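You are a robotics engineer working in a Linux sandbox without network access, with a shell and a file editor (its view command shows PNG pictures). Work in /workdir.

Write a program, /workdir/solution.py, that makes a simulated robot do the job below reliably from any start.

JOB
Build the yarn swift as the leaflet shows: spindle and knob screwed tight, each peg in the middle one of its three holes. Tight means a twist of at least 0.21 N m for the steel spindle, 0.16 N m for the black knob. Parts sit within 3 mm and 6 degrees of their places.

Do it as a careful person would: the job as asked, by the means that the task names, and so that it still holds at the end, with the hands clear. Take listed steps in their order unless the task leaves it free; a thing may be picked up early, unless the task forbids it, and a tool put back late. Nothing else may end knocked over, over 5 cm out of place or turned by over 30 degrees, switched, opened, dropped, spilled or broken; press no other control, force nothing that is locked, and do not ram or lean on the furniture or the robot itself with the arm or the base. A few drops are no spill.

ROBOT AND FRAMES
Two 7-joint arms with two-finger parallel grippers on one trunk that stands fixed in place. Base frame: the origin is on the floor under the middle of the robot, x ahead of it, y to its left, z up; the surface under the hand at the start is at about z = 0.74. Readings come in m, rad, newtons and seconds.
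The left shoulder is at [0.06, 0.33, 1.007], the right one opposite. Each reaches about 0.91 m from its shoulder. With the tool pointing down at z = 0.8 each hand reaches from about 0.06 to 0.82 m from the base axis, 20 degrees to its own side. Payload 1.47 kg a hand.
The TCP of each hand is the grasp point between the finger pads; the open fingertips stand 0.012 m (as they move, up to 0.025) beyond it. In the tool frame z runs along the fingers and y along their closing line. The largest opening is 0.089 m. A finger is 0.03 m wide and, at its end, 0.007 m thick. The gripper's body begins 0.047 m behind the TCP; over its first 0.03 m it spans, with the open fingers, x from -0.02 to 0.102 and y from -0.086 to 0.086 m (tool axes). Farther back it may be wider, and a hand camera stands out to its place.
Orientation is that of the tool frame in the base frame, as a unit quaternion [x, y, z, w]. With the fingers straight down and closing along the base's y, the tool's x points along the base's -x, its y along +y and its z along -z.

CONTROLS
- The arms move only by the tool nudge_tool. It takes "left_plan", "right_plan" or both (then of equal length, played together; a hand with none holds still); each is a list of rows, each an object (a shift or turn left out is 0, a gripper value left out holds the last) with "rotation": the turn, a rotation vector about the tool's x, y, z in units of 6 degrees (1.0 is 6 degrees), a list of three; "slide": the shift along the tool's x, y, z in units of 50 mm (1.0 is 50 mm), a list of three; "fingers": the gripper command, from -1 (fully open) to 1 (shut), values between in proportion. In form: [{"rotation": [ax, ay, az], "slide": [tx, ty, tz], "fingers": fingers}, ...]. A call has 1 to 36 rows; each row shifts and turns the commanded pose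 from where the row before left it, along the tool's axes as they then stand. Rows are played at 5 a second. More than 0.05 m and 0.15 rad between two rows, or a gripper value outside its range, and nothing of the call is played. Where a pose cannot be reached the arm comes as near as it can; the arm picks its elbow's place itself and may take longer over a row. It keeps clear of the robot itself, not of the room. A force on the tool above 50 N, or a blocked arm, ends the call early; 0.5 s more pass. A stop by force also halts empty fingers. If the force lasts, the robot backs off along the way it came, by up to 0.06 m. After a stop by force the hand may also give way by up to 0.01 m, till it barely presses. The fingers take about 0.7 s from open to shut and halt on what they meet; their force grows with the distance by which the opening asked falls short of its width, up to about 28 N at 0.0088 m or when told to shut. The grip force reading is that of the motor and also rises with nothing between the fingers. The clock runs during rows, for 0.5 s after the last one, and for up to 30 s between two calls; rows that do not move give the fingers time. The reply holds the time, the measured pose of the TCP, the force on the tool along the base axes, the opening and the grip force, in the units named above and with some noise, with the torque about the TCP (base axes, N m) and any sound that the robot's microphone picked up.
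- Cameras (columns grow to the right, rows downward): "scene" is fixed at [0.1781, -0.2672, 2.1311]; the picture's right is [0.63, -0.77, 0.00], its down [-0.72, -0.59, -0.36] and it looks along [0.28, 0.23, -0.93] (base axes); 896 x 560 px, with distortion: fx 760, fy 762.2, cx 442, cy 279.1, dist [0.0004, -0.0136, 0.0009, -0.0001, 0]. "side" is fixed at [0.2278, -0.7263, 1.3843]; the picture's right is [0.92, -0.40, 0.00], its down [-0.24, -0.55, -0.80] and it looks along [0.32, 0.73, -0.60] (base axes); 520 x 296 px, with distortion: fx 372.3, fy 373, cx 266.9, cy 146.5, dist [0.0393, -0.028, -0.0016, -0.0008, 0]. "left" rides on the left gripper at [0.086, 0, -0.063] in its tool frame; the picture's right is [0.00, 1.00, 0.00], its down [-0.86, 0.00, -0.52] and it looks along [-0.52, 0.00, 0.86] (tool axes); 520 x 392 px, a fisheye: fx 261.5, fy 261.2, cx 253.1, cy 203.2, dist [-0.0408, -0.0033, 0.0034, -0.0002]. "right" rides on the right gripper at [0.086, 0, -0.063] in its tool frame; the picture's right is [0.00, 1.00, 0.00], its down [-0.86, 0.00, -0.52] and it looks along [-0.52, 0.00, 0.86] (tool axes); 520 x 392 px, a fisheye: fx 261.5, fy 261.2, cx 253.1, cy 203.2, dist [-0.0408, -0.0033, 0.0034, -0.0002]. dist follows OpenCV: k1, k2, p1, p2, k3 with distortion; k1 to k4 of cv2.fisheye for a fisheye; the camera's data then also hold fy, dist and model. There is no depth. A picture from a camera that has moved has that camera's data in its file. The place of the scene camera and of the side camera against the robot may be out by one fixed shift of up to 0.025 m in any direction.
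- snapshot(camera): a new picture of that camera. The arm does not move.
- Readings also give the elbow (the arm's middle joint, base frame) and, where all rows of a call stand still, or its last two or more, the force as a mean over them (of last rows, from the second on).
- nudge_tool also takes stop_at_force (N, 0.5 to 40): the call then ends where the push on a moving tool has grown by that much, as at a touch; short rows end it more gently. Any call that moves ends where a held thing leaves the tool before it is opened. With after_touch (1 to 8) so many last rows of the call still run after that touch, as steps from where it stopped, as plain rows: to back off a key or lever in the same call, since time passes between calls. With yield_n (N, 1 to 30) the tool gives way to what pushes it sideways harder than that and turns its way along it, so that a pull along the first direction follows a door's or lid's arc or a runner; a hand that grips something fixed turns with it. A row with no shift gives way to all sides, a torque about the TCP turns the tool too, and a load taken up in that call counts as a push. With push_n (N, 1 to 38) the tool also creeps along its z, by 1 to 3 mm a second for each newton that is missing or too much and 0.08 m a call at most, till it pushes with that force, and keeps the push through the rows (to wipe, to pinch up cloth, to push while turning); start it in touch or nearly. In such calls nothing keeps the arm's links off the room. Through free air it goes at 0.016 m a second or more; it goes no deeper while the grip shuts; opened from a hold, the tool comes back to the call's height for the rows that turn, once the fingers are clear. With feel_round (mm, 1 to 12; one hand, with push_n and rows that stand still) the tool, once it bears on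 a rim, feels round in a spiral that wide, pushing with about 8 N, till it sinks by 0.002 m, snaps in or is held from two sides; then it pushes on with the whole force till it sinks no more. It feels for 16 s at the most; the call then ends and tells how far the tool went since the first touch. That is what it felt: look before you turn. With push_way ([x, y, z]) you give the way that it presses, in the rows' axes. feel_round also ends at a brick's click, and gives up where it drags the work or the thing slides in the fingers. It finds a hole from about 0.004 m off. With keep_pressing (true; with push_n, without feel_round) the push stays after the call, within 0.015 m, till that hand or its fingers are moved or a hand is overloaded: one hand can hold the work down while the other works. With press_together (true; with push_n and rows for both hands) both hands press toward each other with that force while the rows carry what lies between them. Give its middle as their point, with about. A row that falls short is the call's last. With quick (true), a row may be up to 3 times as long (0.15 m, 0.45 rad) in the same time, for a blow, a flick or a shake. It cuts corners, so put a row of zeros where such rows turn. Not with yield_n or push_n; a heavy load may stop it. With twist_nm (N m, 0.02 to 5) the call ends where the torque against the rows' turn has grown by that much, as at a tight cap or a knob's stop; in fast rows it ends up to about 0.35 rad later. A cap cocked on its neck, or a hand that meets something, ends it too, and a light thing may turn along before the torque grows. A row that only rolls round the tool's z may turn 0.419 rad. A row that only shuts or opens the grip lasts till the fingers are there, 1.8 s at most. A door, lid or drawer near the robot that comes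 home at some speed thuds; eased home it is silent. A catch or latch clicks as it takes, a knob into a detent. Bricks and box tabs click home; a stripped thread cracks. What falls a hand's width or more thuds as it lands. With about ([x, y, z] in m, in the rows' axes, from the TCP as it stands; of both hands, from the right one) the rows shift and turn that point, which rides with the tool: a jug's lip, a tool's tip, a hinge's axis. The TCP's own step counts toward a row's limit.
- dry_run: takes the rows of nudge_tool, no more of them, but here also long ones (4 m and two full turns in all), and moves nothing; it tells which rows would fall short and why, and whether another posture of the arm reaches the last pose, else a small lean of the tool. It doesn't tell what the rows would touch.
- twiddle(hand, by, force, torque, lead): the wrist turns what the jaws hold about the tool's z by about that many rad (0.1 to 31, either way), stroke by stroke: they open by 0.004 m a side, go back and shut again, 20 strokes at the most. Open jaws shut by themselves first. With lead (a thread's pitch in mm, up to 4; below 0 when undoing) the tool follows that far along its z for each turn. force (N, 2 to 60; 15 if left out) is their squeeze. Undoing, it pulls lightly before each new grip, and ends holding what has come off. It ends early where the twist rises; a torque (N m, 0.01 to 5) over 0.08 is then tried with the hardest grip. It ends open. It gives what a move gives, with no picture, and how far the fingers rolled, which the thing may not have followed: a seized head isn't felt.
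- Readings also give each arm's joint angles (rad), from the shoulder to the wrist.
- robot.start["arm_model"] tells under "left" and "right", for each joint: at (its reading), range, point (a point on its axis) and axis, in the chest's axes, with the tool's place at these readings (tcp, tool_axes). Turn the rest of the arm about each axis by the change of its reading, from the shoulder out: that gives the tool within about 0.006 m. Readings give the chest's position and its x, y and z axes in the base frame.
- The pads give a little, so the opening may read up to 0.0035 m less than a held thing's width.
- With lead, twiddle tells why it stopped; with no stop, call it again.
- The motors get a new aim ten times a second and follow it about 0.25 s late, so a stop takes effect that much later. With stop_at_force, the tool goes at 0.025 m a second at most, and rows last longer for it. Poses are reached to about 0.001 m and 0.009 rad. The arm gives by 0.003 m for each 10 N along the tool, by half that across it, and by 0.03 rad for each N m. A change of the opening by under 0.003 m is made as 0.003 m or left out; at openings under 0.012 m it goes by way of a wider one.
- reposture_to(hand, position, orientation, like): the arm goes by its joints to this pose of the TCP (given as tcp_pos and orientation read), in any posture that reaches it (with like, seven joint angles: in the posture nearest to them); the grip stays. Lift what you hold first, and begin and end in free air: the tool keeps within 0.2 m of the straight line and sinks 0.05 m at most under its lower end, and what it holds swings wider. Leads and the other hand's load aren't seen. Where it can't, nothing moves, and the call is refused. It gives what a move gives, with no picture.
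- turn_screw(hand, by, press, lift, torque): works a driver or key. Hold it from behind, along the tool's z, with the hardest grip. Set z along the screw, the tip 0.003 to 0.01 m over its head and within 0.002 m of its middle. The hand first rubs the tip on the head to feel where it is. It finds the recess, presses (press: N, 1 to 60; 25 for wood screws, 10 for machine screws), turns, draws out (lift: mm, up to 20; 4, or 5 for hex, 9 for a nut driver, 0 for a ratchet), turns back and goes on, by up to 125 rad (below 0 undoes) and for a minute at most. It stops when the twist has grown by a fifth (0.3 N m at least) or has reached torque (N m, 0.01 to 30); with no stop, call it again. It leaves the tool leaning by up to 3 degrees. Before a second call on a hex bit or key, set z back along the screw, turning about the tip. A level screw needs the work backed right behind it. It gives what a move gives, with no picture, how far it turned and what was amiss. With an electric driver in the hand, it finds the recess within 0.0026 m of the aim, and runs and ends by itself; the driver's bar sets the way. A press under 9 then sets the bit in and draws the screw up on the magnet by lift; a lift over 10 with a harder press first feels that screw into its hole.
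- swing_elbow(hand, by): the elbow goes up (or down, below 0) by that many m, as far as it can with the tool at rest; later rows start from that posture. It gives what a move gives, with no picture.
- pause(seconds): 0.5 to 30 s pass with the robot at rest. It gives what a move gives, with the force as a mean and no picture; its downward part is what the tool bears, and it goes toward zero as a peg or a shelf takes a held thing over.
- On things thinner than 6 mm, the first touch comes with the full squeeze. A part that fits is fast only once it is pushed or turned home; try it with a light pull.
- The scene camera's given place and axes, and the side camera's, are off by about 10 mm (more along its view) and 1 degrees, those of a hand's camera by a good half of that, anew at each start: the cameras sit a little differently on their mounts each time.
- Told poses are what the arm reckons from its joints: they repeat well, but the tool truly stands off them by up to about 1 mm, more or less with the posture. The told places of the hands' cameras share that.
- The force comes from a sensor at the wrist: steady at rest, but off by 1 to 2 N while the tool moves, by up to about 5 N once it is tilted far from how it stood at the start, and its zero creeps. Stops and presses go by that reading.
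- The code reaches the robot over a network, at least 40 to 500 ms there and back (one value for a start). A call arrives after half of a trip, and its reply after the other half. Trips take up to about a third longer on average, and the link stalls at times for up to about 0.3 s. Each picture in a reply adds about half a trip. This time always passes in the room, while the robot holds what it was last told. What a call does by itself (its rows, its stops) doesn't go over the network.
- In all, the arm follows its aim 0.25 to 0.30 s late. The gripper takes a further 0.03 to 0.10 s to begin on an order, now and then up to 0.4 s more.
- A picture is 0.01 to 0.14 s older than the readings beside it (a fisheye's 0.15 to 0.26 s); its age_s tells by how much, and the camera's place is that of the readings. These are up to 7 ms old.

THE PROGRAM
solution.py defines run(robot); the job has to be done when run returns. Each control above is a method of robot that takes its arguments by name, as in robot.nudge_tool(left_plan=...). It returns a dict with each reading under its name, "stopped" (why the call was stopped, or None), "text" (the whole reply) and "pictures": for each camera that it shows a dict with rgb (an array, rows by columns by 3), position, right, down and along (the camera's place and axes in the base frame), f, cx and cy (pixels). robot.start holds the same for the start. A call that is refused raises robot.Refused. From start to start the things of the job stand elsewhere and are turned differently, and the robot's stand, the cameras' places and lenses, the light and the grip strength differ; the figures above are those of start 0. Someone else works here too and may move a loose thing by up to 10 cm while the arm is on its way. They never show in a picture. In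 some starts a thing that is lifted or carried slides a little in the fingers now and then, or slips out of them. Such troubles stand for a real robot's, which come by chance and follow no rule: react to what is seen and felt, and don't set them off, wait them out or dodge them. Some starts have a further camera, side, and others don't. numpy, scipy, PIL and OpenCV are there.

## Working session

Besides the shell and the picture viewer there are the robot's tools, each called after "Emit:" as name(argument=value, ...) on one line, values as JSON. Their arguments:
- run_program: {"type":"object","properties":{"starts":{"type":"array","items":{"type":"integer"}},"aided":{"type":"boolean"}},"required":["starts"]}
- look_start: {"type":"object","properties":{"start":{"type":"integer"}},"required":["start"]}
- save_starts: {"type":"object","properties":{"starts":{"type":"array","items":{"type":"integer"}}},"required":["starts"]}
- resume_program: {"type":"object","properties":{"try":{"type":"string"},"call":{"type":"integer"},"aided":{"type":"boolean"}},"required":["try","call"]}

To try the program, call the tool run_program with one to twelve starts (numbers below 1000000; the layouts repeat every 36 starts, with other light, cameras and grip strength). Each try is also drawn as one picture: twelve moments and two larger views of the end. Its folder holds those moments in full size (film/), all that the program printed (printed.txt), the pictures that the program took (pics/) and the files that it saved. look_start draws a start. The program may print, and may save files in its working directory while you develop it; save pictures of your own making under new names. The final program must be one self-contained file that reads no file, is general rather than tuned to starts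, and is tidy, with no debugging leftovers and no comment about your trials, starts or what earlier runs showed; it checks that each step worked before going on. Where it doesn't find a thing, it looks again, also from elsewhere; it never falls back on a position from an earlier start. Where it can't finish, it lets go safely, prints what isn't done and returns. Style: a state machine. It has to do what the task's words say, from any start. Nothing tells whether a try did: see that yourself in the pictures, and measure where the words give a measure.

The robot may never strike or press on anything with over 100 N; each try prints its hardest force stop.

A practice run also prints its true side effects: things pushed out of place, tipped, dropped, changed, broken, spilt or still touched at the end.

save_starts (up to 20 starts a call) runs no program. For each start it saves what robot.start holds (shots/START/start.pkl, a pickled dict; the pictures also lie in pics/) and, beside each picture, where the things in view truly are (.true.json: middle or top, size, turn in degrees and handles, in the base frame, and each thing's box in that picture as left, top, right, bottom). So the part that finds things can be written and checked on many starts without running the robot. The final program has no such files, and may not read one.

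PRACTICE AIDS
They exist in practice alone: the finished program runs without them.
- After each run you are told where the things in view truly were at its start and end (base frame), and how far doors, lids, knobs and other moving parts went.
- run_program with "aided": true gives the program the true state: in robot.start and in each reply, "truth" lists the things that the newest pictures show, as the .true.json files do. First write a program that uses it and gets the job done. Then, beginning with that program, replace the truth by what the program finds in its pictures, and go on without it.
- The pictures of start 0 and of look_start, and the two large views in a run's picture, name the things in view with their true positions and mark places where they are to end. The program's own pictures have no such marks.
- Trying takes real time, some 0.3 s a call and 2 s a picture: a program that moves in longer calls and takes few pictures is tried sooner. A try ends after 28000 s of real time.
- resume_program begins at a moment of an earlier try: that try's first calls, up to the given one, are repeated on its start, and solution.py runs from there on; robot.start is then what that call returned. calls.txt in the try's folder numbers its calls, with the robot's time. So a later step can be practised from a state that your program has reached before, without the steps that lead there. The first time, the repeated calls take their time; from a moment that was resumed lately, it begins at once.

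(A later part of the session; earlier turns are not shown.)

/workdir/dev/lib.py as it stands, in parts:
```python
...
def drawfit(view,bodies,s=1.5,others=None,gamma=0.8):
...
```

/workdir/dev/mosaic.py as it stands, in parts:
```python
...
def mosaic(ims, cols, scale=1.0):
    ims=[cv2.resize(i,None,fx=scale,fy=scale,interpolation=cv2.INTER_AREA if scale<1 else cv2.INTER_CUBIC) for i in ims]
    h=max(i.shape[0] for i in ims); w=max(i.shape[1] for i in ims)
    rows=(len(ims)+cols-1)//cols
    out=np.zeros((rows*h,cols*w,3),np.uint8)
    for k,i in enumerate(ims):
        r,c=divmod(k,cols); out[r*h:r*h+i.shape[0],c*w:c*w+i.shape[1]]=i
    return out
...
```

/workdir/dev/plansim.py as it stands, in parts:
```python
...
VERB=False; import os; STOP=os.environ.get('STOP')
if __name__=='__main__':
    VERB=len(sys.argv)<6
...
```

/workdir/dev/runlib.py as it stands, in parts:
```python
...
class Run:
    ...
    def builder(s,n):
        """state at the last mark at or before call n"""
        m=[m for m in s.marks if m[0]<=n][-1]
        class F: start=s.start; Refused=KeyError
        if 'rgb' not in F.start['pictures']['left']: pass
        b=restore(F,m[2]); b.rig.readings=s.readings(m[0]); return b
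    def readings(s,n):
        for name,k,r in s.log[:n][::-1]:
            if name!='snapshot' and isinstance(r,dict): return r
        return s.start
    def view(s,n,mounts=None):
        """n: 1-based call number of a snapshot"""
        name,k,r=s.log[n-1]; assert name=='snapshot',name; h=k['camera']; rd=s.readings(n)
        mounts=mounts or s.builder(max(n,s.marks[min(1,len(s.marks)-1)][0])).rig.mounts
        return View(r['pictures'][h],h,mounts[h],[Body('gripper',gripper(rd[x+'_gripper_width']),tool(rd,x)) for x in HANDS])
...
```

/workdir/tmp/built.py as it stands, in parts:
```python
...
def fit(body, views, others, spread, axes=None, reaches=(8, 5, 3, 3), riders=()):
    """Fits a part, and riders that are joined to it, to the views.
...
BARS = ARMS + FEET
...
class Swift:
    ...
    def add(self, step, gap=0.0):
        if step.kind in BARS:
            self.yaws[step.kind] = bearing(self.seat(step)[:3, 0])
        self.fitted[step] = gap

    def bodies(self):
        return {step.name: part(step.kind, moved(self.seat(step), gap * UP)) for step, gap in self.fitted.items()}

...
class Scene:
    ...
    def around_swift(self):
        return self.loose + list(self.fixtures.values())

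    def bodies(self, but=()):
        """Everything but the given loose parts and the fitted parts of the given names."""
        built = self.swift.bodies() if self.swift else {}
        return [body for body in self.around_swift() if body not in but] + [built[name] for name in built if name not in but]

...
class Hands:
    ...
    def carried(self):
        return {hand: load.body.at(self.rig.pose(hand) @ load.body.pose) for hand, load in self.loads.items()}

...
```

View /workdir/runs/025_start5/film.png

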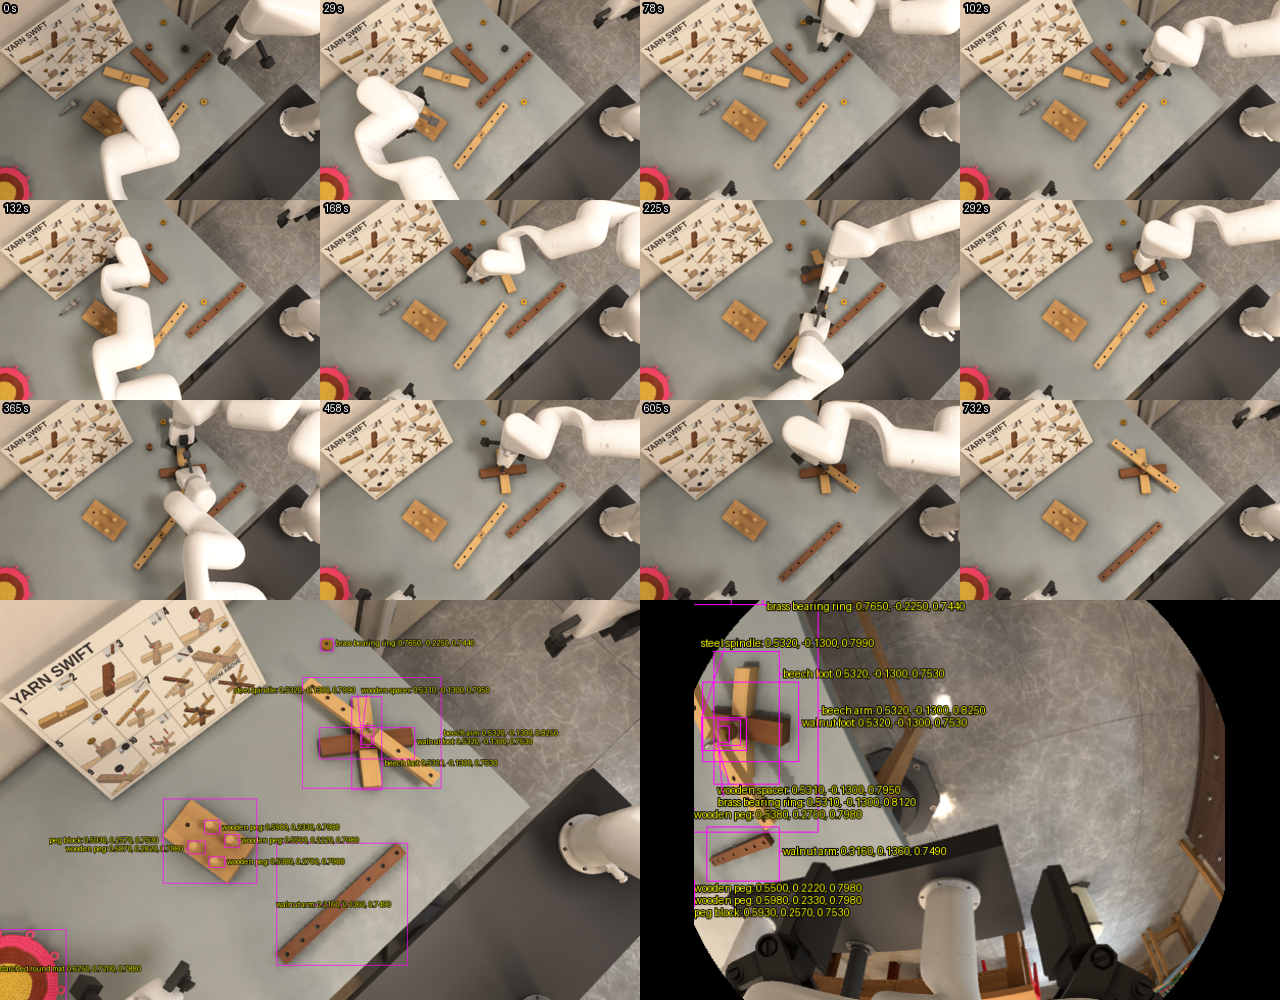

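```bash
cd /workdir/dev && cat > swfail.py <<'E'
from runlib import *
import re
def cases(run, only_fail=True):
    R=Run(run); L=open(f'/workdir/runs/{run}/notes.txt').read().splitlines()
    for l in L:
        m=re.match(r'\s+(\d+) swift \[.*?\] (\S+)',l)
        if m and (m[2]=='None' or not only_fail): yield R,int(m[1]),m[2]
def carried_at(R,b,n):
    b.rig.readings=R.readings(n); return list(b.carried().values())
if __name__=='__main__':
    ims=[]
    for run in sys.argv[1:]:
        seen=set()
        for R,n,_ in cases(run):
            b=R.builder(n-1); key=(b.step.name)
            if key in seen: continue
            seen.add(key)
            v=R.view(n); sw=b.scene.swift; oth=b.scene.around_swift()+carried_at(R,b,n); bodies=sw.bodies(); out=[]
            for k in BARS:
                if k in bodies:
                    m=fit(bodies[k],[v],oth+list(bodies.values()),(1,1,0,0,0,6),reaches=(10,6,4,3,3)); out.append('%s %.2f/%d/%d'%(k,m.share,m.count,m.shown))
            print(run,n,b.step.name,out)
            im=drawfit(v,[bodies[k] for k in BARS if k in bodies],1.25,oth+list(bodies.values())); cv2.putText(im,'%s %d'%(run,n),(5,20),0,0.6,(0,255,255),2); ims.append(im)
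    cv2.imwrite('/workdir/tmp/a.png',mosaic(ims,3,1))
E
python3 swfail.py 025_start2 025_start3 025_start4 025_start5 025_start7
```

```text
025_start2 457 knob ['beech arm 0.19/41/177', 'walnut arm 0.08/23/281', 'beech foot 0.83/51/58', 'walnut foot 0.82/67/75']
025_start3 305 knob ['beech arm 0.11/20/162', 'walnut arm 0.12/25/204', 'beech foot 0.57/37/56', 'walnut foot 0.58/21/33']
025_start4 525 knob ['beech arm 0.09/23/227', 'walnut arm 0.05/11/169', 'beech foot 0.88/55/60', 'walnut foot 0.62/34/48']
025_start4 1059 peg 2 ['beech arm 0.06/6/97', 'walnut arm 0.00/0/0', 'beech foot 0.98/32/33', 'walnut foot 0.83/44/51']
025_start4 1084 peg 1 ['beech arm 0.99/111/112', 'walnut arm 0.96/170/176', 'beech foot 1.00/29/29', 'walnut foot 0.53/18/34']
025_start5 215 walnut arm ['beech arm 0.59/163/215', 'beech foot 0.73/47/54', 'walnut foot 0.33/14/36']
025_start7 339 knob ['beech arm 0.09/21/228', 'walnut arm 0.19/46/227', 'beech foot 0.85/53/61', 'walnut foot 0.73/55/69']
025_start7 791 peg 1 ['beech arm 0.97/82/85', 'walnut arm 0.99/132/133', 'beech foot 0.97/27/28', 'walnut foot 0.55/44/77']
025_start7 852 peg 2 ['beech arm 1.00/110/110', 'walnut arm 0.98/99/101', 'beech foot 0.94/27/29', 'walnut foot 0.55/43/76']
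025_start7 910 peg 3 ['beech arm 0.97/89/91', 'walnut arm 1.00/97/98', 'beech foot 0.94/27/29', 'walnut foot 0.53/40/76']
```

View /workdir/tmp/a.png

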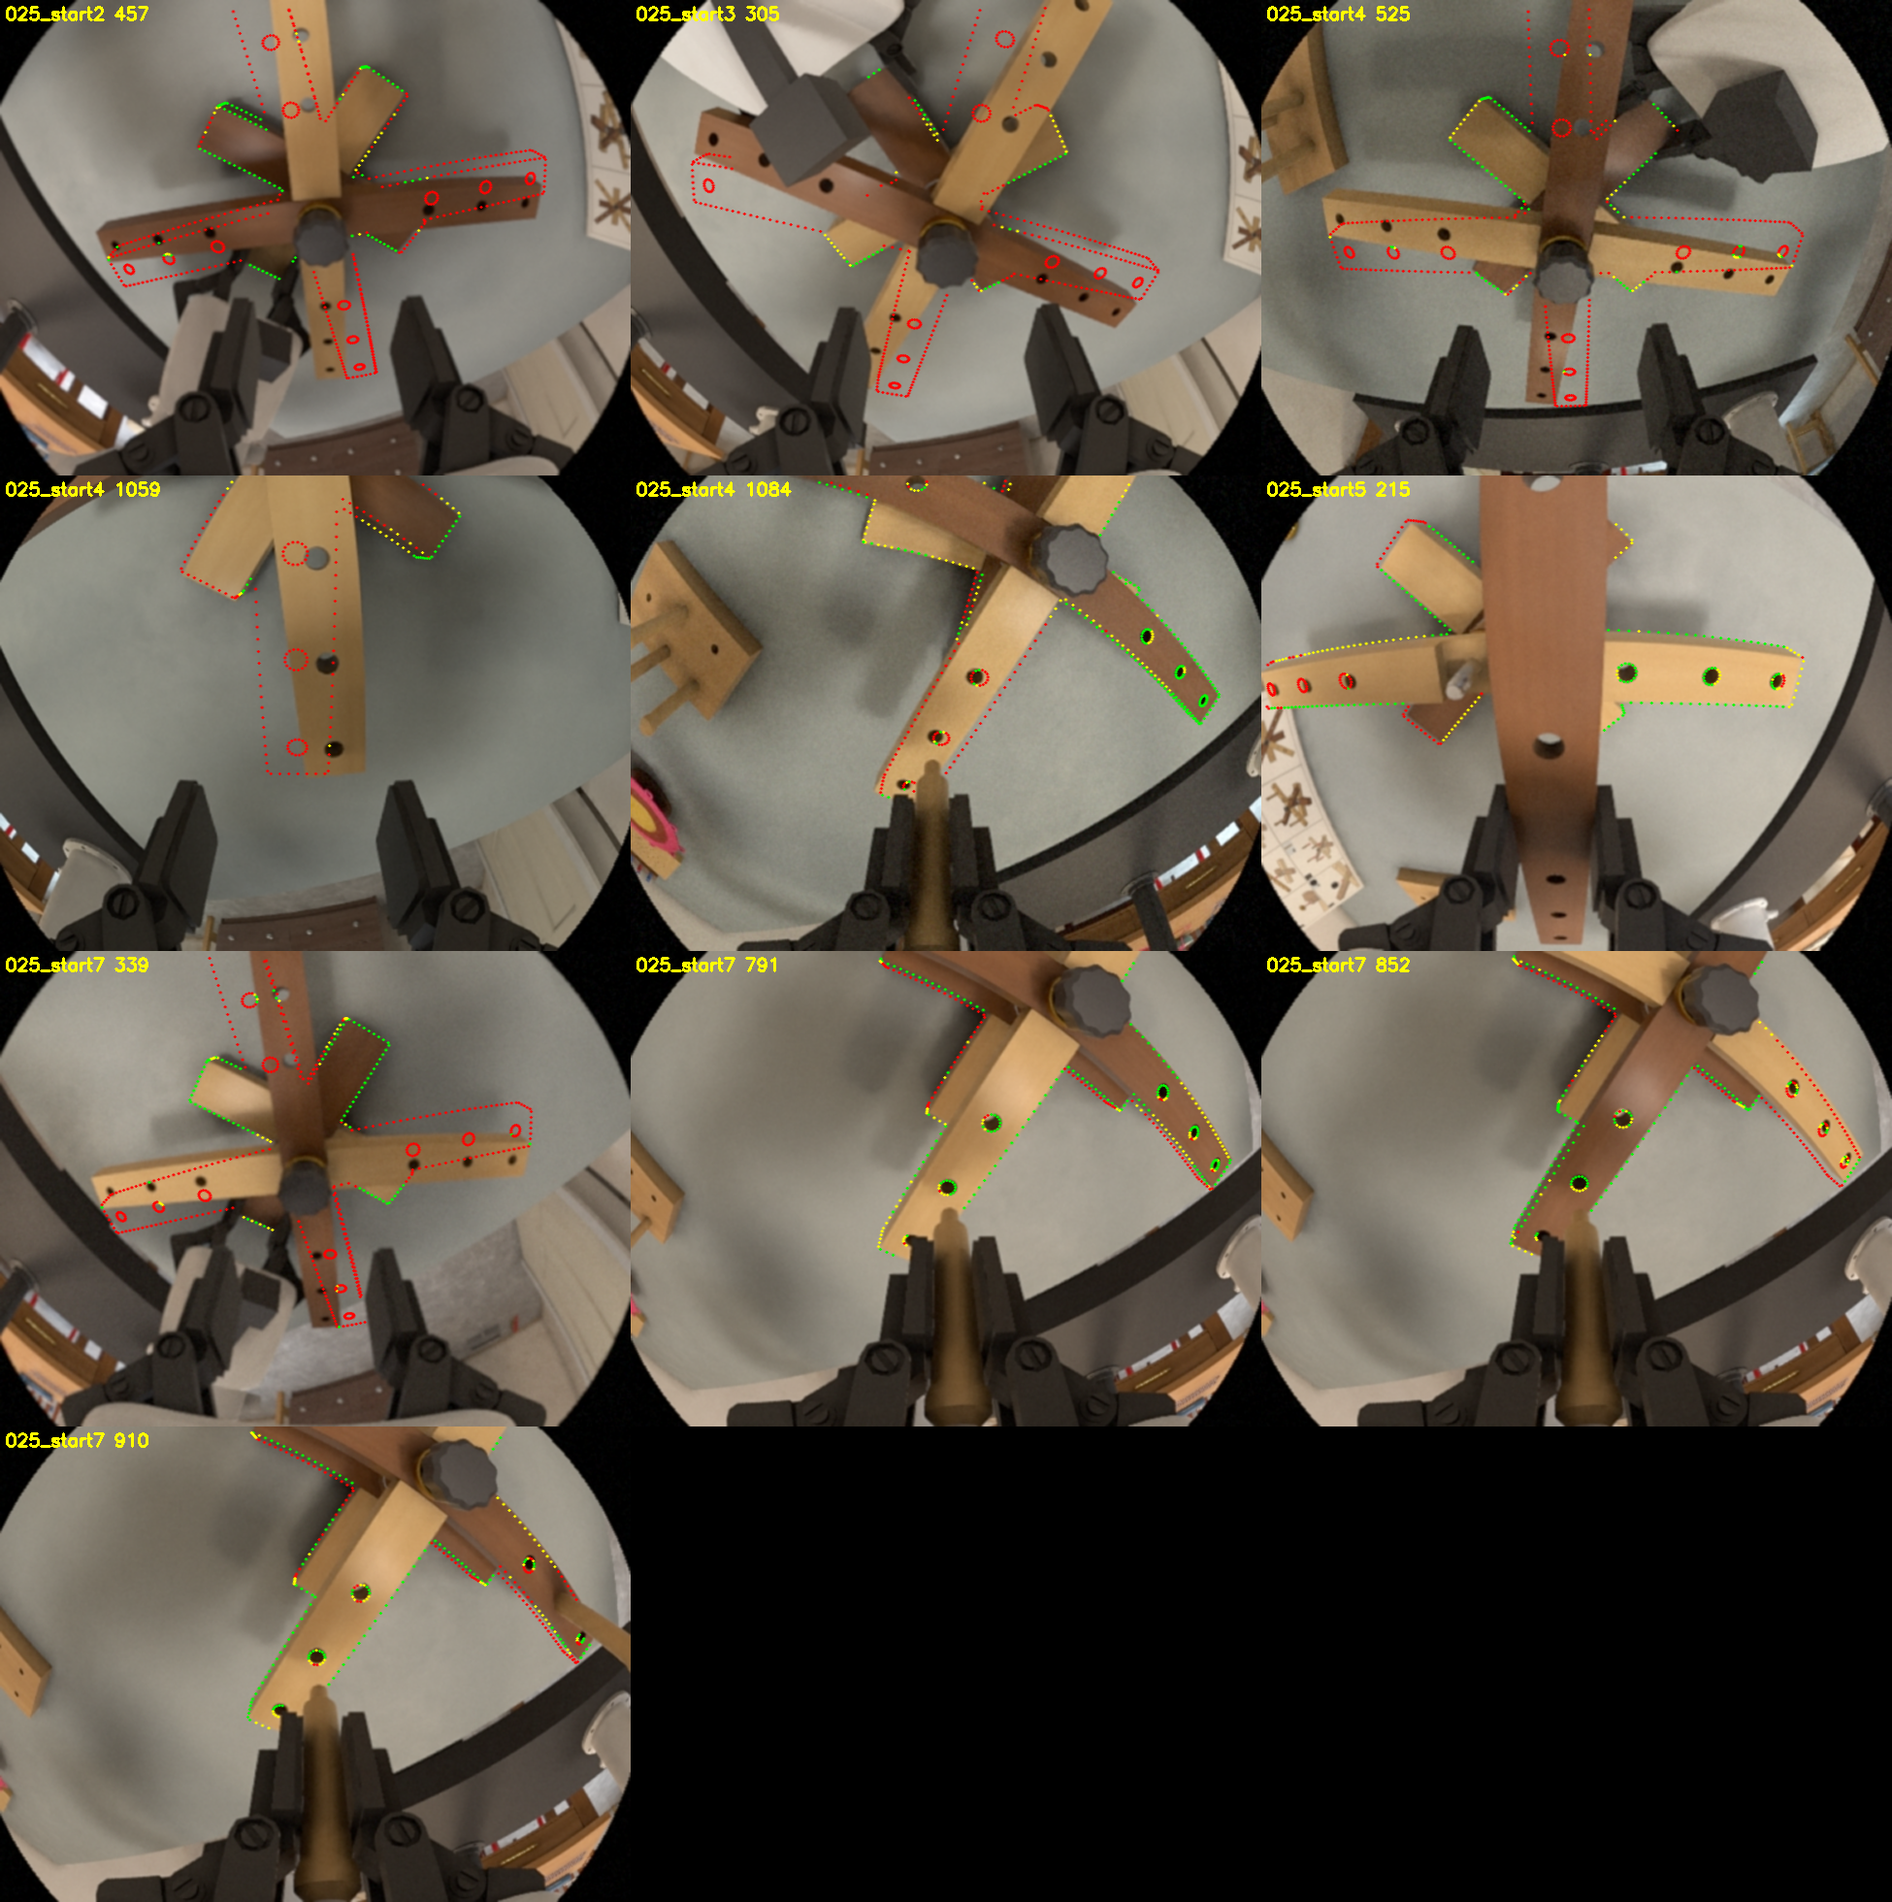

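```bash
cd /workdir/dev && cat > stats.py <<'E'
import sys,re,glob
pat=sys.argv[1]; what=sys.argv[2]
for d in sorted(glob.glob(f'/workdir/runs/{pat}_*'),key=lambda d:int(d.split('start')[1])):
    L=open(d+'/notes.txt').read().splitlines(); out=[]; cur=None
    for l in L:
        m=re.match(r'(\d+) t=\d+ (\S+) (.*)',l)
        if m:
            cur=[m[2],m[3],[]]; out.append(cur); continue
        if cur: cur[2].append(l.split(None,1)[1])
    res=[]
    for st,step,ls in out:
        sh=''.join(w[:2] if not w.isdigit() else w for w in step.split())
        if what=='peck' and st=='MOUNT':
            g=[l.split()[1] for l in ls if l.startswith('gap')]
            if g: res.append('%s:%s'%(sh,','.join('%.0f'%float(x) for x in g)))
        if what=='torque' and st=='TIGHTEN':
            res.append('\n   %s grip %s: '%(sh,[l.split()[2] for l in ls if l.startswith('grip')][-1:])+' '.join('%s@%.0f'%(l.split()[1],float(l.split()[3])) if l.startswith('torque') else '|' for l in ls if l.startswith(('torque','grip'))))
        if what=='press' and st=='MOUNT' and 'peg' in step:
            res.append('\n   %s '%sh+' '.join(l.split('[')[0].strip()+(l[l.index('['):l.index(']')+1] if l.startswith('press') else '') for l in ls if l.startswith(('gap','touch','press'))))
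    print(d.split('_')[-1],' '.join(res))
E
python3 stats.py 025 peck; python3 stats.py 025 torque; python3 stats.py 025 press
```

```text
start1 wafo:-0 sp:14,14,1
start2 wafo:-0 sp:17,17,16,17,17,17,16,17,16,16,16 sp:11,11,11,11,11,10,10,10,10,10,9 sp:-1 sp:70,70,69,70,70,70,-2 lori:0 bear:-0 waar:-1 upri:-0 kn:2 pe1:8 pe2:8 pe3:-1 pe4:11
start3 wafo:-0 sp:-1 sp:-0 lori:0 bear:0 waar:-0 upri:-0 kn:-0 pe2:-1 pe3:7 pe4:13,12,-3 pe1:5
start4 wafo:0 sp:0 sp:70,71,-0 lori:-0 bear:-0 waar:-1 upri:-0 kn:-0 pe1:7 pe2:3 pe3:-1 pe4:7
start5 wafo:0 sp:-0 sp:0 lori:44,45,0 bear:0
start7 wafo:-0 sp:14,-0 sp:-0 lori:-0 bear:0 waar:-1 upri:-0 kn:2 pe4:4 pe1:8 pe2:-2 pe3:-1
start1 
   sp grip ['27.70']: | 
   sp grip ['28.10']: | 
   sp grip ['28.20']: | 
   sp grip ['28.40']: | 
   sp grip ['27.60']: | 
   sp grip ['28.10']: | 
   sp grip ['27.40']: |
start2 
   sp grip ['28.40']: | | 0.15@5 0.01@7 0.08@8 0.03@10 0.04@12 0.09@14 0.03@15 0.12@17 0.07@19 0.22@20 | 0.15@2 0.28@4 
   kn grip ['27.90']: | | 0.08@7 0.10@8 0.10@10 0.10@11 0.10@13 0.09@15 0.08@17 0.07@18 0.02@20 -0.01@22 
   kn grip ['27.80']: | | 0.13@2 0.14@4 0.18@5 0.15@7 0.16@9 0.17@11 0.20@12 0.20@14 0.21@16 0.20@17 | 0.17@3 0.27@5
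start3 
   sp grip ['27.70']: | | 0.14@4 0.17@5 0.17@7 0.18@9 0.27@11 
   kn grip ['27.90']: | | 0.05@9 0.05@10 0.05@12 0.05@14 0.05@15 0.05@17 0.06@19 0.06@20 0.06@22 0.06@24 
   kn grip ['27.70']: | | 0.14@2 0.08@4 0.07@5 0.05@7 0.06@9 -0.02@11 -0.00@12 0.19@14 0.18@16 0.17@17 | 0.11@2 0.10@4 0.10@5 0.07@7 0.08@9 0.04@11 -0.00@12 -0.01@14 0.12@16 0.22@17
start4 
   sp grip ['27.80']: | | 0.13@3 0.07@5 0.21@7 0.06@8 0.21@10 0.17@12 0.22@13 0.18@15 0.15@17 0.13@19 | 0.10@2 0.11@4 0.17@5 0.11@7 0.16@9 0.12@11 0.15@12 0.17@14 0.19@16 0.16@17 | 0.04@2 0.08@4 0.11@6 0.05@7 0.14@9 0.04@11 0.06@12 0.19@14 0.09@16 0.14@17 | 0.10@2 0.11@4 -0.01@6 0.04@8 -0.03@9 -0.01@11 -0.04@13 0.08@14 0.05@16 0.16@18 | 0.11@2 0.07@3 -0.04@5 0.13@7 -0.05@9 -0.04@11 0.09@12 0.12@14 -0.05@15 0.20@17 | 0.17@2 0.09@4 0.04@5 0.14@7 0.16@9 0.11@10 0.03@12 0.19@14 0.01@16 0.19@17 | 0.10@2 0.25@4 0.27@5 
   kn grip ['28.20']: | | 0.05@5 0.05@7 0.06@9 0.06@10 0.07@12 0.07@14 0.07@15 0.06@17 0.06@19 0.07@21 
   kn grip ['28.20']: | | 0.07@2 0.08@4 0.08@6 0.08@8 0.08@9 0.08@11 0.08@13 0.08@15 0.08@17 0.09@18 
   kn grip ['27.80']: | | 0.08@2 0.08@4 0.08@5 0.09@7 0.09@9 0.10@10 0.09@12 0.09@14 0.11@16 0.12@17 
   kn grip ['27.70']: | | 0.12@2 0.12@4 0.12@5 0.11@7 0.10@9 0.10@10 0.10@12 0.11@14 0.11@16 0.10@17 
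   kn grip ['27.90']: | | 0.10@2 0.11@4 0.12@5 0.12@7 0.11@9 0.11@10 0.10@12 0.11@14 0.10@16 0.11@17 
   kn grip ['26.90']: | | 0.10@2 0.10@4 0.09@5 0.08@7 0.05@9 -0.01@11 0.08@12 0.11@14 0.11@16 0.13@17 | 0.13@2 0.13@3 0.12@5 0.11@7 0.11@9 0.08@10 0.07@12 0.00@14 -0.01@16 0.13@17 | 0.14@2 0.13@4 0.14@5 0.13@7 0.05@9 0.13@11 0.08@12 0.06@14 0.00@16 0.00@18 | 0.14@2 0.13@4 0.13@5 0.13@7 0.12@9 0.11@10 0.11@12 0.11@14 0.10@16 0.07@17 | 0.14@2 0.12@4 0.11@5 0.12@7 0.12@9 0.12@10 0.14@12 0.12@14 0.12@15 0.11@17 | 0.15@2 0.15@3 0.14@5 0.16@7 0.15@8 0.15@10 0.13@12 0.13@14 0.15@15 0.13@17 | 0.15@2 0.18@3 0.18@5 0.20@7 0.20@8 0.19@10 0.20@12 0.20@14 0.22@15
start5 
   sp grip ['27.90']: | | 0.21@3 0.20@5 0.20@6 0.15@8 0.15@10 0.21@11 0.25@13 0.17@15 0.25@16 0.31@18
start7 
   sp grip ['27.60']: | | 0.21@2 0.14@4 0.03@6 -0.01@8 0.13@9 0.13@11 0.24@12 0.07@14 0.16@16 0.26@18 
   kn grip ['27.80']: | | 0.05@9 0.06@11 0.06@13 0.06@15 0.07@16 0.07@18 0.08@20 0.08@21 0.08@23 0.07@25 
   kn grip ['27.60']: | | 0.09@2 0.08@4 0.08@6 0.08@7 0.09@9 0.08@11 0.09@12 0.09@14 0.07@16 0.08@17 
   kn grip ['27.80']: | | 0.08@2 0.08@3 0.08@5 0.08@7 0.08@9 0.09@11 0.09@12 0.09@14 0.09@15 0.05@17 
   kn grip ['28.40']: | | 0.05@3 0.09@4 0.09@6 0.10@8 0.10@10 0.10@11 0.10@13 0.12@15 0.11@16 0.12@18 
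   kn grip ['28.60']: | | 0.11@2 0.12@3 0.12@5 0.12@7 0.11@9 0.11@10 0.11@12 0.11@14 0.10@16 0.10@17 | 0.13@2 0.14@4 0.14@5 0.14@7 0.14@9 0.14@11 0.14@12 0.15@14 0.14@16 0.14@17 
   kn grip ['27.70']: | | 0.13@2 0.15@3 0.15@5 0.16@7 0.15@9 0.17@10 0.17@12 0.17@14 0.18@15 0.19@17 
   kn grip ['28.10']: | | 0.15@2 0.14@4 0.06@6 0.05@7 0.23@9
start1 
start2 
   pe1 gap 7.50 touch 8.30 press 13[0.41 -0.31 -2.4] touch -2.20 
   pe2 gap 8.50 touch 9.20 press 13[0.49 0.27 4.8] touch 4.80 press 22[0.49 -0.53 -3.8] touch -3.60 
   pe3 gap -1.00 touch -0.20 press 13[0.50 -0.07 -2.1] touch -2.20 
   pe4 gap 10.60 touch 11.00 press 13[0.03 -0.27 5.4] touch 5.10 press 22[0.93 -0.77 -5.6] touch -5.70
start3 
   pe2 gap -1.05 touch -0.50 press 13[0.17 -0.51 -2.7] touch -2.80 
   pe3 gap 6.59 touch 8.00 press 13[0.71 -0.28 -1.9] touch -2.30 
   pe4 gap 13.10 gap 12.50 gap -3.20 touch -1.30 press 13[0.18 0.01 -2.7] touch -2.70 
   pe1 gap 5.29 touch 5.90 press 13[0.66 -0.02 -1.7] touch -1.80
start4 
   pe1  
   pe1  
   pe1 gap 7.20 touch 7.40 press 13[0.07 -0.00 3.9] touch 3.90 press 22[0.87 -0.40 -5.7] touch -5.70 
   pe2 gap 2.90 touch 2.70 press 13[0.54 0.27 -2.9] touch -3.00 
   pe3 gap -1.30 touch -0.30 press 13[-0.10 0.03 -2.0] touch -2.00 
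   pe4 gap 7.20 touch 7.50 press 13[0.27 0.14 3.2] touch 2.90 press 22[0.47 -0.56 -5.9] touch -5.90
start5 
start7 
   pe4 gap 3.60 touch 3.90 press 13[0.08 -0.21 -2.8] touch -3.10 
   pe1  
   pe1  
   pe1 gap 8.00 touch 8.20 press 13[0.33 -0.04 4.6] touch 4.30 press 22[0.63 -0.24 -3.9] touch -3.60 
   pe2  
   pe2  
   pe2 gap -1.80 touch -0.70 press 13[0.39 -0.36 -2.9] touch -2.90 
   pe3  
   pe3 gap -0.91 touch 0.20 press 13[0.94 -0.23 -1.9] touch -2.00
```

```bash
cd /workdir; ls; wc -l src/*.py; ls runs | tail -20; ls dev
```

```text
dev
pics
runs
shots
solution.py
src
start0
tmp
   311 src/a_geometry.py
   493 src/b_vision.py
   179 src/c_arms.py
   296 src/d_plan.py
   284 src/e_scene.py
   356 src/f_skills.py
   367 src/g_machine.py
  2286 total
014_start33
014_start34
014_start7
014_start8
015_start0
016_start0
017_start0
018_start0
019_start0
020_start0
021_start0
022_start0
023_start0
024_start0
025_start1
025_start2
025_start3
025_start4
025_start5
025_start7
ba1.py
build.py
cam.py
colstat.py
crop.py
devtail.py
expA.py
expB.py
expC.py
explib.py
head.py
head2.py
kin.py
layouts.py
lib.py
meas.py
mosaic.py
ov1.py
plansim.py
runlib.py
showlog.py
startmodel.py
stats.py
sub.py
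swfail.py
t1.py
t10.py
t11.py
t12.py
t2.py
t20.py
t21.py
t22.py
t3.py
t30.py
t31.py
t4.py
t5.py
t6.py
t7.py
t8.py
t9.py
truth.py
```

```bash
cd /workdir; cat src/a_geometry.py
```

```text
"""Builds the yarn swift: feet, spindle, spacer, rings, arms, knob and pegs, in the leaflet's order.

The hand cameras are calibrated on the parts themselves and every part is located by fitting its
outline. Grasps and paths are checked against a model of the table top. A state machine runs the
steps; each step looks before it grips, checks its result, and is taken up again after a mishap.
"""
import itertools
from collections import Counter
from dataclasses import dataclass
from enum import Enum, auto
from functools import cached_property, lru_cache

import cv2
import numpy as np
from scipy.spatial import cKDTree
from scipy.spatial.transform import Rotation

MM = 0.001
DEG = np.pi / 180
TABLE = 0.740
UP = np.array([0.0, 0.0, 1.0])
HANDS = ("left", "right")
SIDE = {"left": 1.0, "right": -1.0}
OTHER = {"left": "right", "right": "left"}
WIDEST = 0.0888
PITCH = 1.25 * MM


# ---------------------------------------------------------------------------------------------
# Poses (4 x 4 matrices)
# ---------------------------------------------------------------------------------------------

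def pose(rotation=None, place=(0, 0, 0)):
    result = np.eye(4)
    if rotation is not None:
        result[:3, :3] = rotation
    result[:3, 3] = place
    return result


def shift(x=0.0, y=0.0, z=0.0):
    return pose(place=(x, y, z))


def turn(x=0.0, y=0.0, z=0.0):
    """The pose that turns by the rotation vector (x, y, z)."""
    return pose(cv2.Rodrigues(np.array([x, y, z], float))[0])


def inverse(a):
    return pose(a[:3, :3].T, -a[:3, :3].T @ a[:3, 3])


def apply(a, points):
    return np.asarray(points, float) @ a[:3, :3].T + a[:3, 3]


def moved(a, step):
    """The pose shifted along the base axes."""
    return pose(a[:3, :3], a[:3, 3] + step)


def turned_about(a, centre, angle):
    """The pose turned about the upright line through centre."""
    return shift(*centre) @ turn(z=angle) @ shift(*-np.asarray(centre)) @ a


def rotation_between(a, b):
    """The rotation vector from pose a to pose b, in the axes of a."""
    return Rotation.from_matrix(a[:3, :3].T @ b[:3, :3]).as_rotvec()


def norm(v):
    return np.linalg.norm(v, axis=-1)


def unit(v):
    return v / (norm(v)[..., None] + 1e-12)


def level(angle):
    return np.array([np.cos(angle), np.sin(angle), 0.0])


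def bearing(v):
    return np.arctan2(v[1], v[0])


def wrap(angle, period=2 * np.pi):
    return (angle + period / 2) % period - period / 2


def lean(a):
    """The angle between the pose's z axis and the vertical."""
    return np.arccos(np.clip(a[2, 2], -1, 1))


def pointing_down(heading, tilt=0.0):
    """A tool pose whose camera looks along heading, its fingers tilted that way by tilt."""
    return turn(z=heading) @ turn(y=np.pi - tilt)


# ---------------------------------------------------------------------------------------------
# Shapes
# ---------------------------------------------------------------------------------------------

class Shape:
    """A union of boxes (x0, x1, y0, y1, z0, z1) and drums about z (radius, z0, z1), given in mm.

    Holes (x, y, z, radius, facing) are rims on faces that look up (1) or down (-1) along z.
    """

    def __init__(self, material, boxes=(), drums=(), holes=(), spacing=4.0):
        self.material = material
        self.boxes = np.array(boxes, float).reshape(-1, 3, 2) * MM
        self.drums = np.array(drums, float).reshape(-1, 3) * MM
        self.holes = np.array(holes, float).reshape(-1, 5) * [MM, MM, MM, MM, 1]
        self.spacing = spacing * MM
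        self.hulls = [np.array(list(itertools.product(*box))) for box in self.boxes]
        self.hulls += [np.vstack([self.circle(r, z, 16)[0] for z in ends]) for r, *ends in self.drums]
        self.corners = np.vstack(self.hulls)
        self.middle = (self.corners.min(0) + self.corners.max(0)) / 2
        self.radius = norm(self.corners - self.middle).max()

    @staticmethod
    def circle(radius, z, count):
        """Points on a circle about the z axis, and their tangents."""
        a = (np.arange(count) + 0.5) * 2 * np.pi / count
        return (np.c_[radius * np.cos(a), radius * np.sin(a), np.full(count, z)],
                np.c_[-np.sin(a), np.cos(a), np.zeros(count)])

    def steps(self, low, high, margin=0.0):
        return np.linspace(low + margin, high - margin, int((high - low) / self.spacing) + 2)

    @cached_property
    def skin(self):
        """Points all over the surface."""
        points = [np.array(np.meshgrid(*[self.steps(*span) for span in box])).reshape(3, -1).T
                  for box in self.boxes]
        points += [self.circle(radius, z, 20)[0] for r, *ends in self.drums
                   for z in self.steps(*ends) for radius in (r, r / 2)]
        points = np.vstack(points)
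        return points[self.distance(points) > -0.2 * MM]

    @cached_property
    def edges(self):
        """Points on the sharp edges, their tangents, and which way a hole's rim faces (else 0)."""
        found = []
        for box, axis in itertools.product(self.boxes, range(3)):
            spans = [self.steps(*span, 1.5 * MM) if k == axis else span for k, span in enumerate(box)]
            points = np.array(np.meshgrid(*spans)).reshape(3, -1).T
            found.append((points, np.tile(np.eye(3)[axis], (len(points), 1)), 0))
        for radius, *ends in self.drums:
            found += [(*self.circle(radius, z, int(8 + radius / (0.6 * MM))), 0) for z in ends]
        for x, y, z, radius, facing in self.holes:
            points, tangents = self.circle(radius, z, 16)
            found.append((points + [x, y, 0], tangents, facing))
        return (np.vstack([f[0] for f in found]), np.vstack([f[1] for f in found]),
                np.concatenate([np.full(len(f[0]), f[2]) for f in found]))

    def flanks(self, eye):
        """Points on the lines where the drums turn away from an eye."""
        points = [np.zeros((0, 3))]
        for radius, *ends in self.drums:
            if norm(eye[:2]) > 1.05 * radius:
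                for side in (-1, 1):
                    rim = radius * level(bearing(eye) + side * np.arccos(radius / norm(eye[:2])))
                    points.append(rim + np.outer(self.steps(*ends, 1.0 * MM), UP))
        return np.vstack(points)

    def distance(self, points):
        """The signed distance of each point from the shape."""
        best = np.full(len(points), np.inf)
        excess = [np.abs(points - box.mean(1)) - np.diff(box).T / 2 for box in self.boxes]
        excess += [np.c_[norm(points[:, :2]) - r, np.abs(points[:, 2] - (a + b) / 2) - (b - a) / 2]
                   for r, a, b in self.drums]
        for e in excess:
            best = np.minimum(best, norm(np.maximum(e, 0)) + np.minimum(e.max(1), 0))
        return best

    def cast(self, eye, rays):
        """How far along each ray the shape is hit; infinity for a miss."""
        rays = np.where(np.abs(rays) < 1e-9, 1e-9, rays)
        spans = []
        for box in self.boxes:
            a, b = (box[:, 0] - eye) / rays, (box[:, 1] - eye) / rays
            spans.append((np.minimum(a, b).max(1), np.maximum(a, b).min(1)))
        for radius, low, high in self.drums:
            flat = (rays[:, :2] ** 2).sum(1)
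            centre = -(rays[:, :2] @ eye[:2]) / flat
            square = centre ** 2 - (eye[:2] @ eye[:2] - radius ** 2) / flat
            half = np.where(square > 0, np.sqrt(np.abs(square)), -1.0)
            a, b = (low - eye[2]) / rays[:, 2], (high - eye[2]) / rays[:, 2]
            spans.append((np.maximum(centre - half, np.minimum(a, b)),
                          np.minimum(centre + half, np.maximum(a, b))))
        return np.min([np.where((near < far) & (near > 0), near, np.inf) for near, far in spans], 0)


def bar(material, length, width, height, notch_up, hole_places, hole_radius):
    """A bar with a half-lap notch in its middle."""
    x, y, gap = length / 2, width / 2, width / 2 + 0.5
    bridge = (0, height / 2) if notch_up else (height / 2, height)
    holes = [(0, 0, bridge[1], hole_radius, 1), (0, 0, bridge[0], hole_radius, -1)]
    for place, side in itertools.product(hole_places, (-1, 1)):
        holes += [(side * place, 0, height, hole_radius, 1), (side * place, 0, 0, hole_radius, -1)]
    return Shape(material, holes=holes, spacing=5.0, boxes=[
        (-x, -gap, -y, y, 0, height), (gap, x, -y, y, 0, height), (-gap, gap, -y, y, *bridge)])


def chamfered(radius, low, high):
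    return [(radius, low + 1.3, high - 1.3), (radius - 1.3, low, high)]


def sleeve(material, radius, height, bore):
    return Shape(material, drums=chamfered(radius, 0, height), holes=[(0, 0, height, bore, 1), (0, 0, 0, bore, -1)])


# Each part's origin is the middle of its underside as it sits in the finished swift.
SHAPES = {
    "beech foot": bar("beech", 200, 38, 26, True, (), 4.35),
    "walnut foot": bar("walnut", 200, 38, 26, False, (), 4.35),
    "beech arm": bar("beech", 330, 28, 18, True, (70, 110, 150), 4.2),
    "walnut arm": bar("walnut", 330, 28, 18, False, (70, 110, 150), 4.2),
    "spacer": sleeve("walnut", 13.6, 26, 4.3),
    "ring": sleeve("brass", 13.2, 8, 4.6),
    "spindle": Shape("steel", drums=[(3.8, 0, 21), *chamfered(14.6, 21, 37), (4, 37, 107), (3.2, 107, 108)], spacing=3.0),
    "knob": Shape("black", drums=[(10, 0, 6), (14.6, 6, 20)]),
    "peg": Shape("beech", drums=[(3.9, 0, 15), (7, 15, 86), (8.2, 86, 90.5), (5.8, 90.5, 93.5)]),
    "block": Shape("beech", boxes=[(-82.5, 82.5, -47.5, 47.5, 0, 26)], holes=[(55, 0, 26, 4.55, 1)], spacing=5.0),
    "leaflet": Shape("paper", boxes=[(0, 3, -210, 210, 0, 282)], spacing=5.5),
}
LEAFLET_LEAN = 20 * DEG
PEG_SOCKETS = [(x * MM, y * MM, 11 * MM) for x in (-50, 0) for y in (-25, 25)]
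PEG_RADIUS = 110 * MM
FINGERTIPS = Shape("black", spacing=1.5, boxes=[
    (-x, x, *sorted((side * inner, side * outer)), -22, tip) for side in (-1, 1)
    for x, inner, outer, tip in ((14.2, 44.4, 46.4, 10.8), (15, 46.4, 52, 10.7))])


def fingertip(opening):
    """How far the fingertips stand beyond the TCP; the fingers swing on links."""
    return np.sqrt(0.055 ** 2 - (0.035465 - (WIDEST - opening) / 2) ** 2) - 0.030039


@lru_cache(maxsize=None)
def gripper_shape(opening_mm):
    half, tip = opening_mm / 2, fingertip(opening_mm * MM) / MM
    boxes = [(-20, 30, -48, 48, -77, -47), (-38, 40, -48, 48, -150, -77), (-58, -33, -22, 22, -122, -78),
             (73, 110, -18, 18, -100, -62), (30, 85, -12, 12, -125, -85)]
    for side in (-1, 1):
        for x, inner, outer, low, high in ((15, 0, 7, tip - 12, tip), (15, 0, 12, tip - 45, tip - 12),
                                           (17, 0, 25, tip - 64, tip - 42), (18, 5, 42, -88, tip - 64)):
            boxes.append((-x, x, *sorted((side * (half + inner), side * (half + outer))), low, high))
    return Shape("black", boxes=boxes, drums=[(48, -270, -150)], spacing=10.0)


def gripper(opening):
    """The gripper with its camera and the wrist, in the tool frame."""
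    return gripper_shape(int(round(min(max(opening, 0.0), WIDEST) / MM)))


@dataclass(eq=False)
class Body:
    """A shape at a pose. A part's kind is its key in SHAPES."""
    kind: str
    shape: Shape
    pose: np.ndarray

    @property
    def place(self):
        return self.pose[:3, 3]

    @property
    def middle(self):
        return apply(self.pose, self.shape.middle)

    def at(self, new_pose):
        return Body(self.kind, self.shape, new_pose)

    def skin(self):
        return apply(self.pose, self.shape.skin)

    def distance(self, points):
        return self.shape.distance(apply(inverse(self.pose), points))

    def cast(self, eye, rays):
        return self.shape.cast(apply(inverse(self.pose), eye), rays @ self.pose[:3, :3])


def part(kind, part_pose):
    return Body(kind, SHAPES[kind], part_pose)


def resting(kind, attitude):
    """The pose of a part that lies in that attitude, its middle over the origin, on z = 0."""
    shape = SHAPES[kind]
    middle = apply(attitude, shape.middle)
    return shift(-middle[0], -middle[1], -apply(attitude, shape.corners)[:, 2].min()) @ attitude


# The ways in which each part can lie; the first is the usual one.
BAR_ATTITUDES = [np.eye(4), turn(x=np.pi), turn(x=np.pi / 2)]
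ATTITUDES = {kind: BAR_ATTITUDES for kind in SHAPES if kind.endswith(("foot", "arm"))}
ATTITUDES.update({
    "spacer": [np.eye(4), turn(y=np.pi / 2)],
    "ring": [np.eye(4), turn(y=np.pi / 2)],
    "knob": [np.eye(4), turn(y=np.pi), turn(y=np.pi / 2)],
    "spindle": [turn(y=98.5 * DEG), np.eye(4)],
    "peg": [turn(y=88.8 * DEG)],
    "block": [np.eye(4)],
})
```

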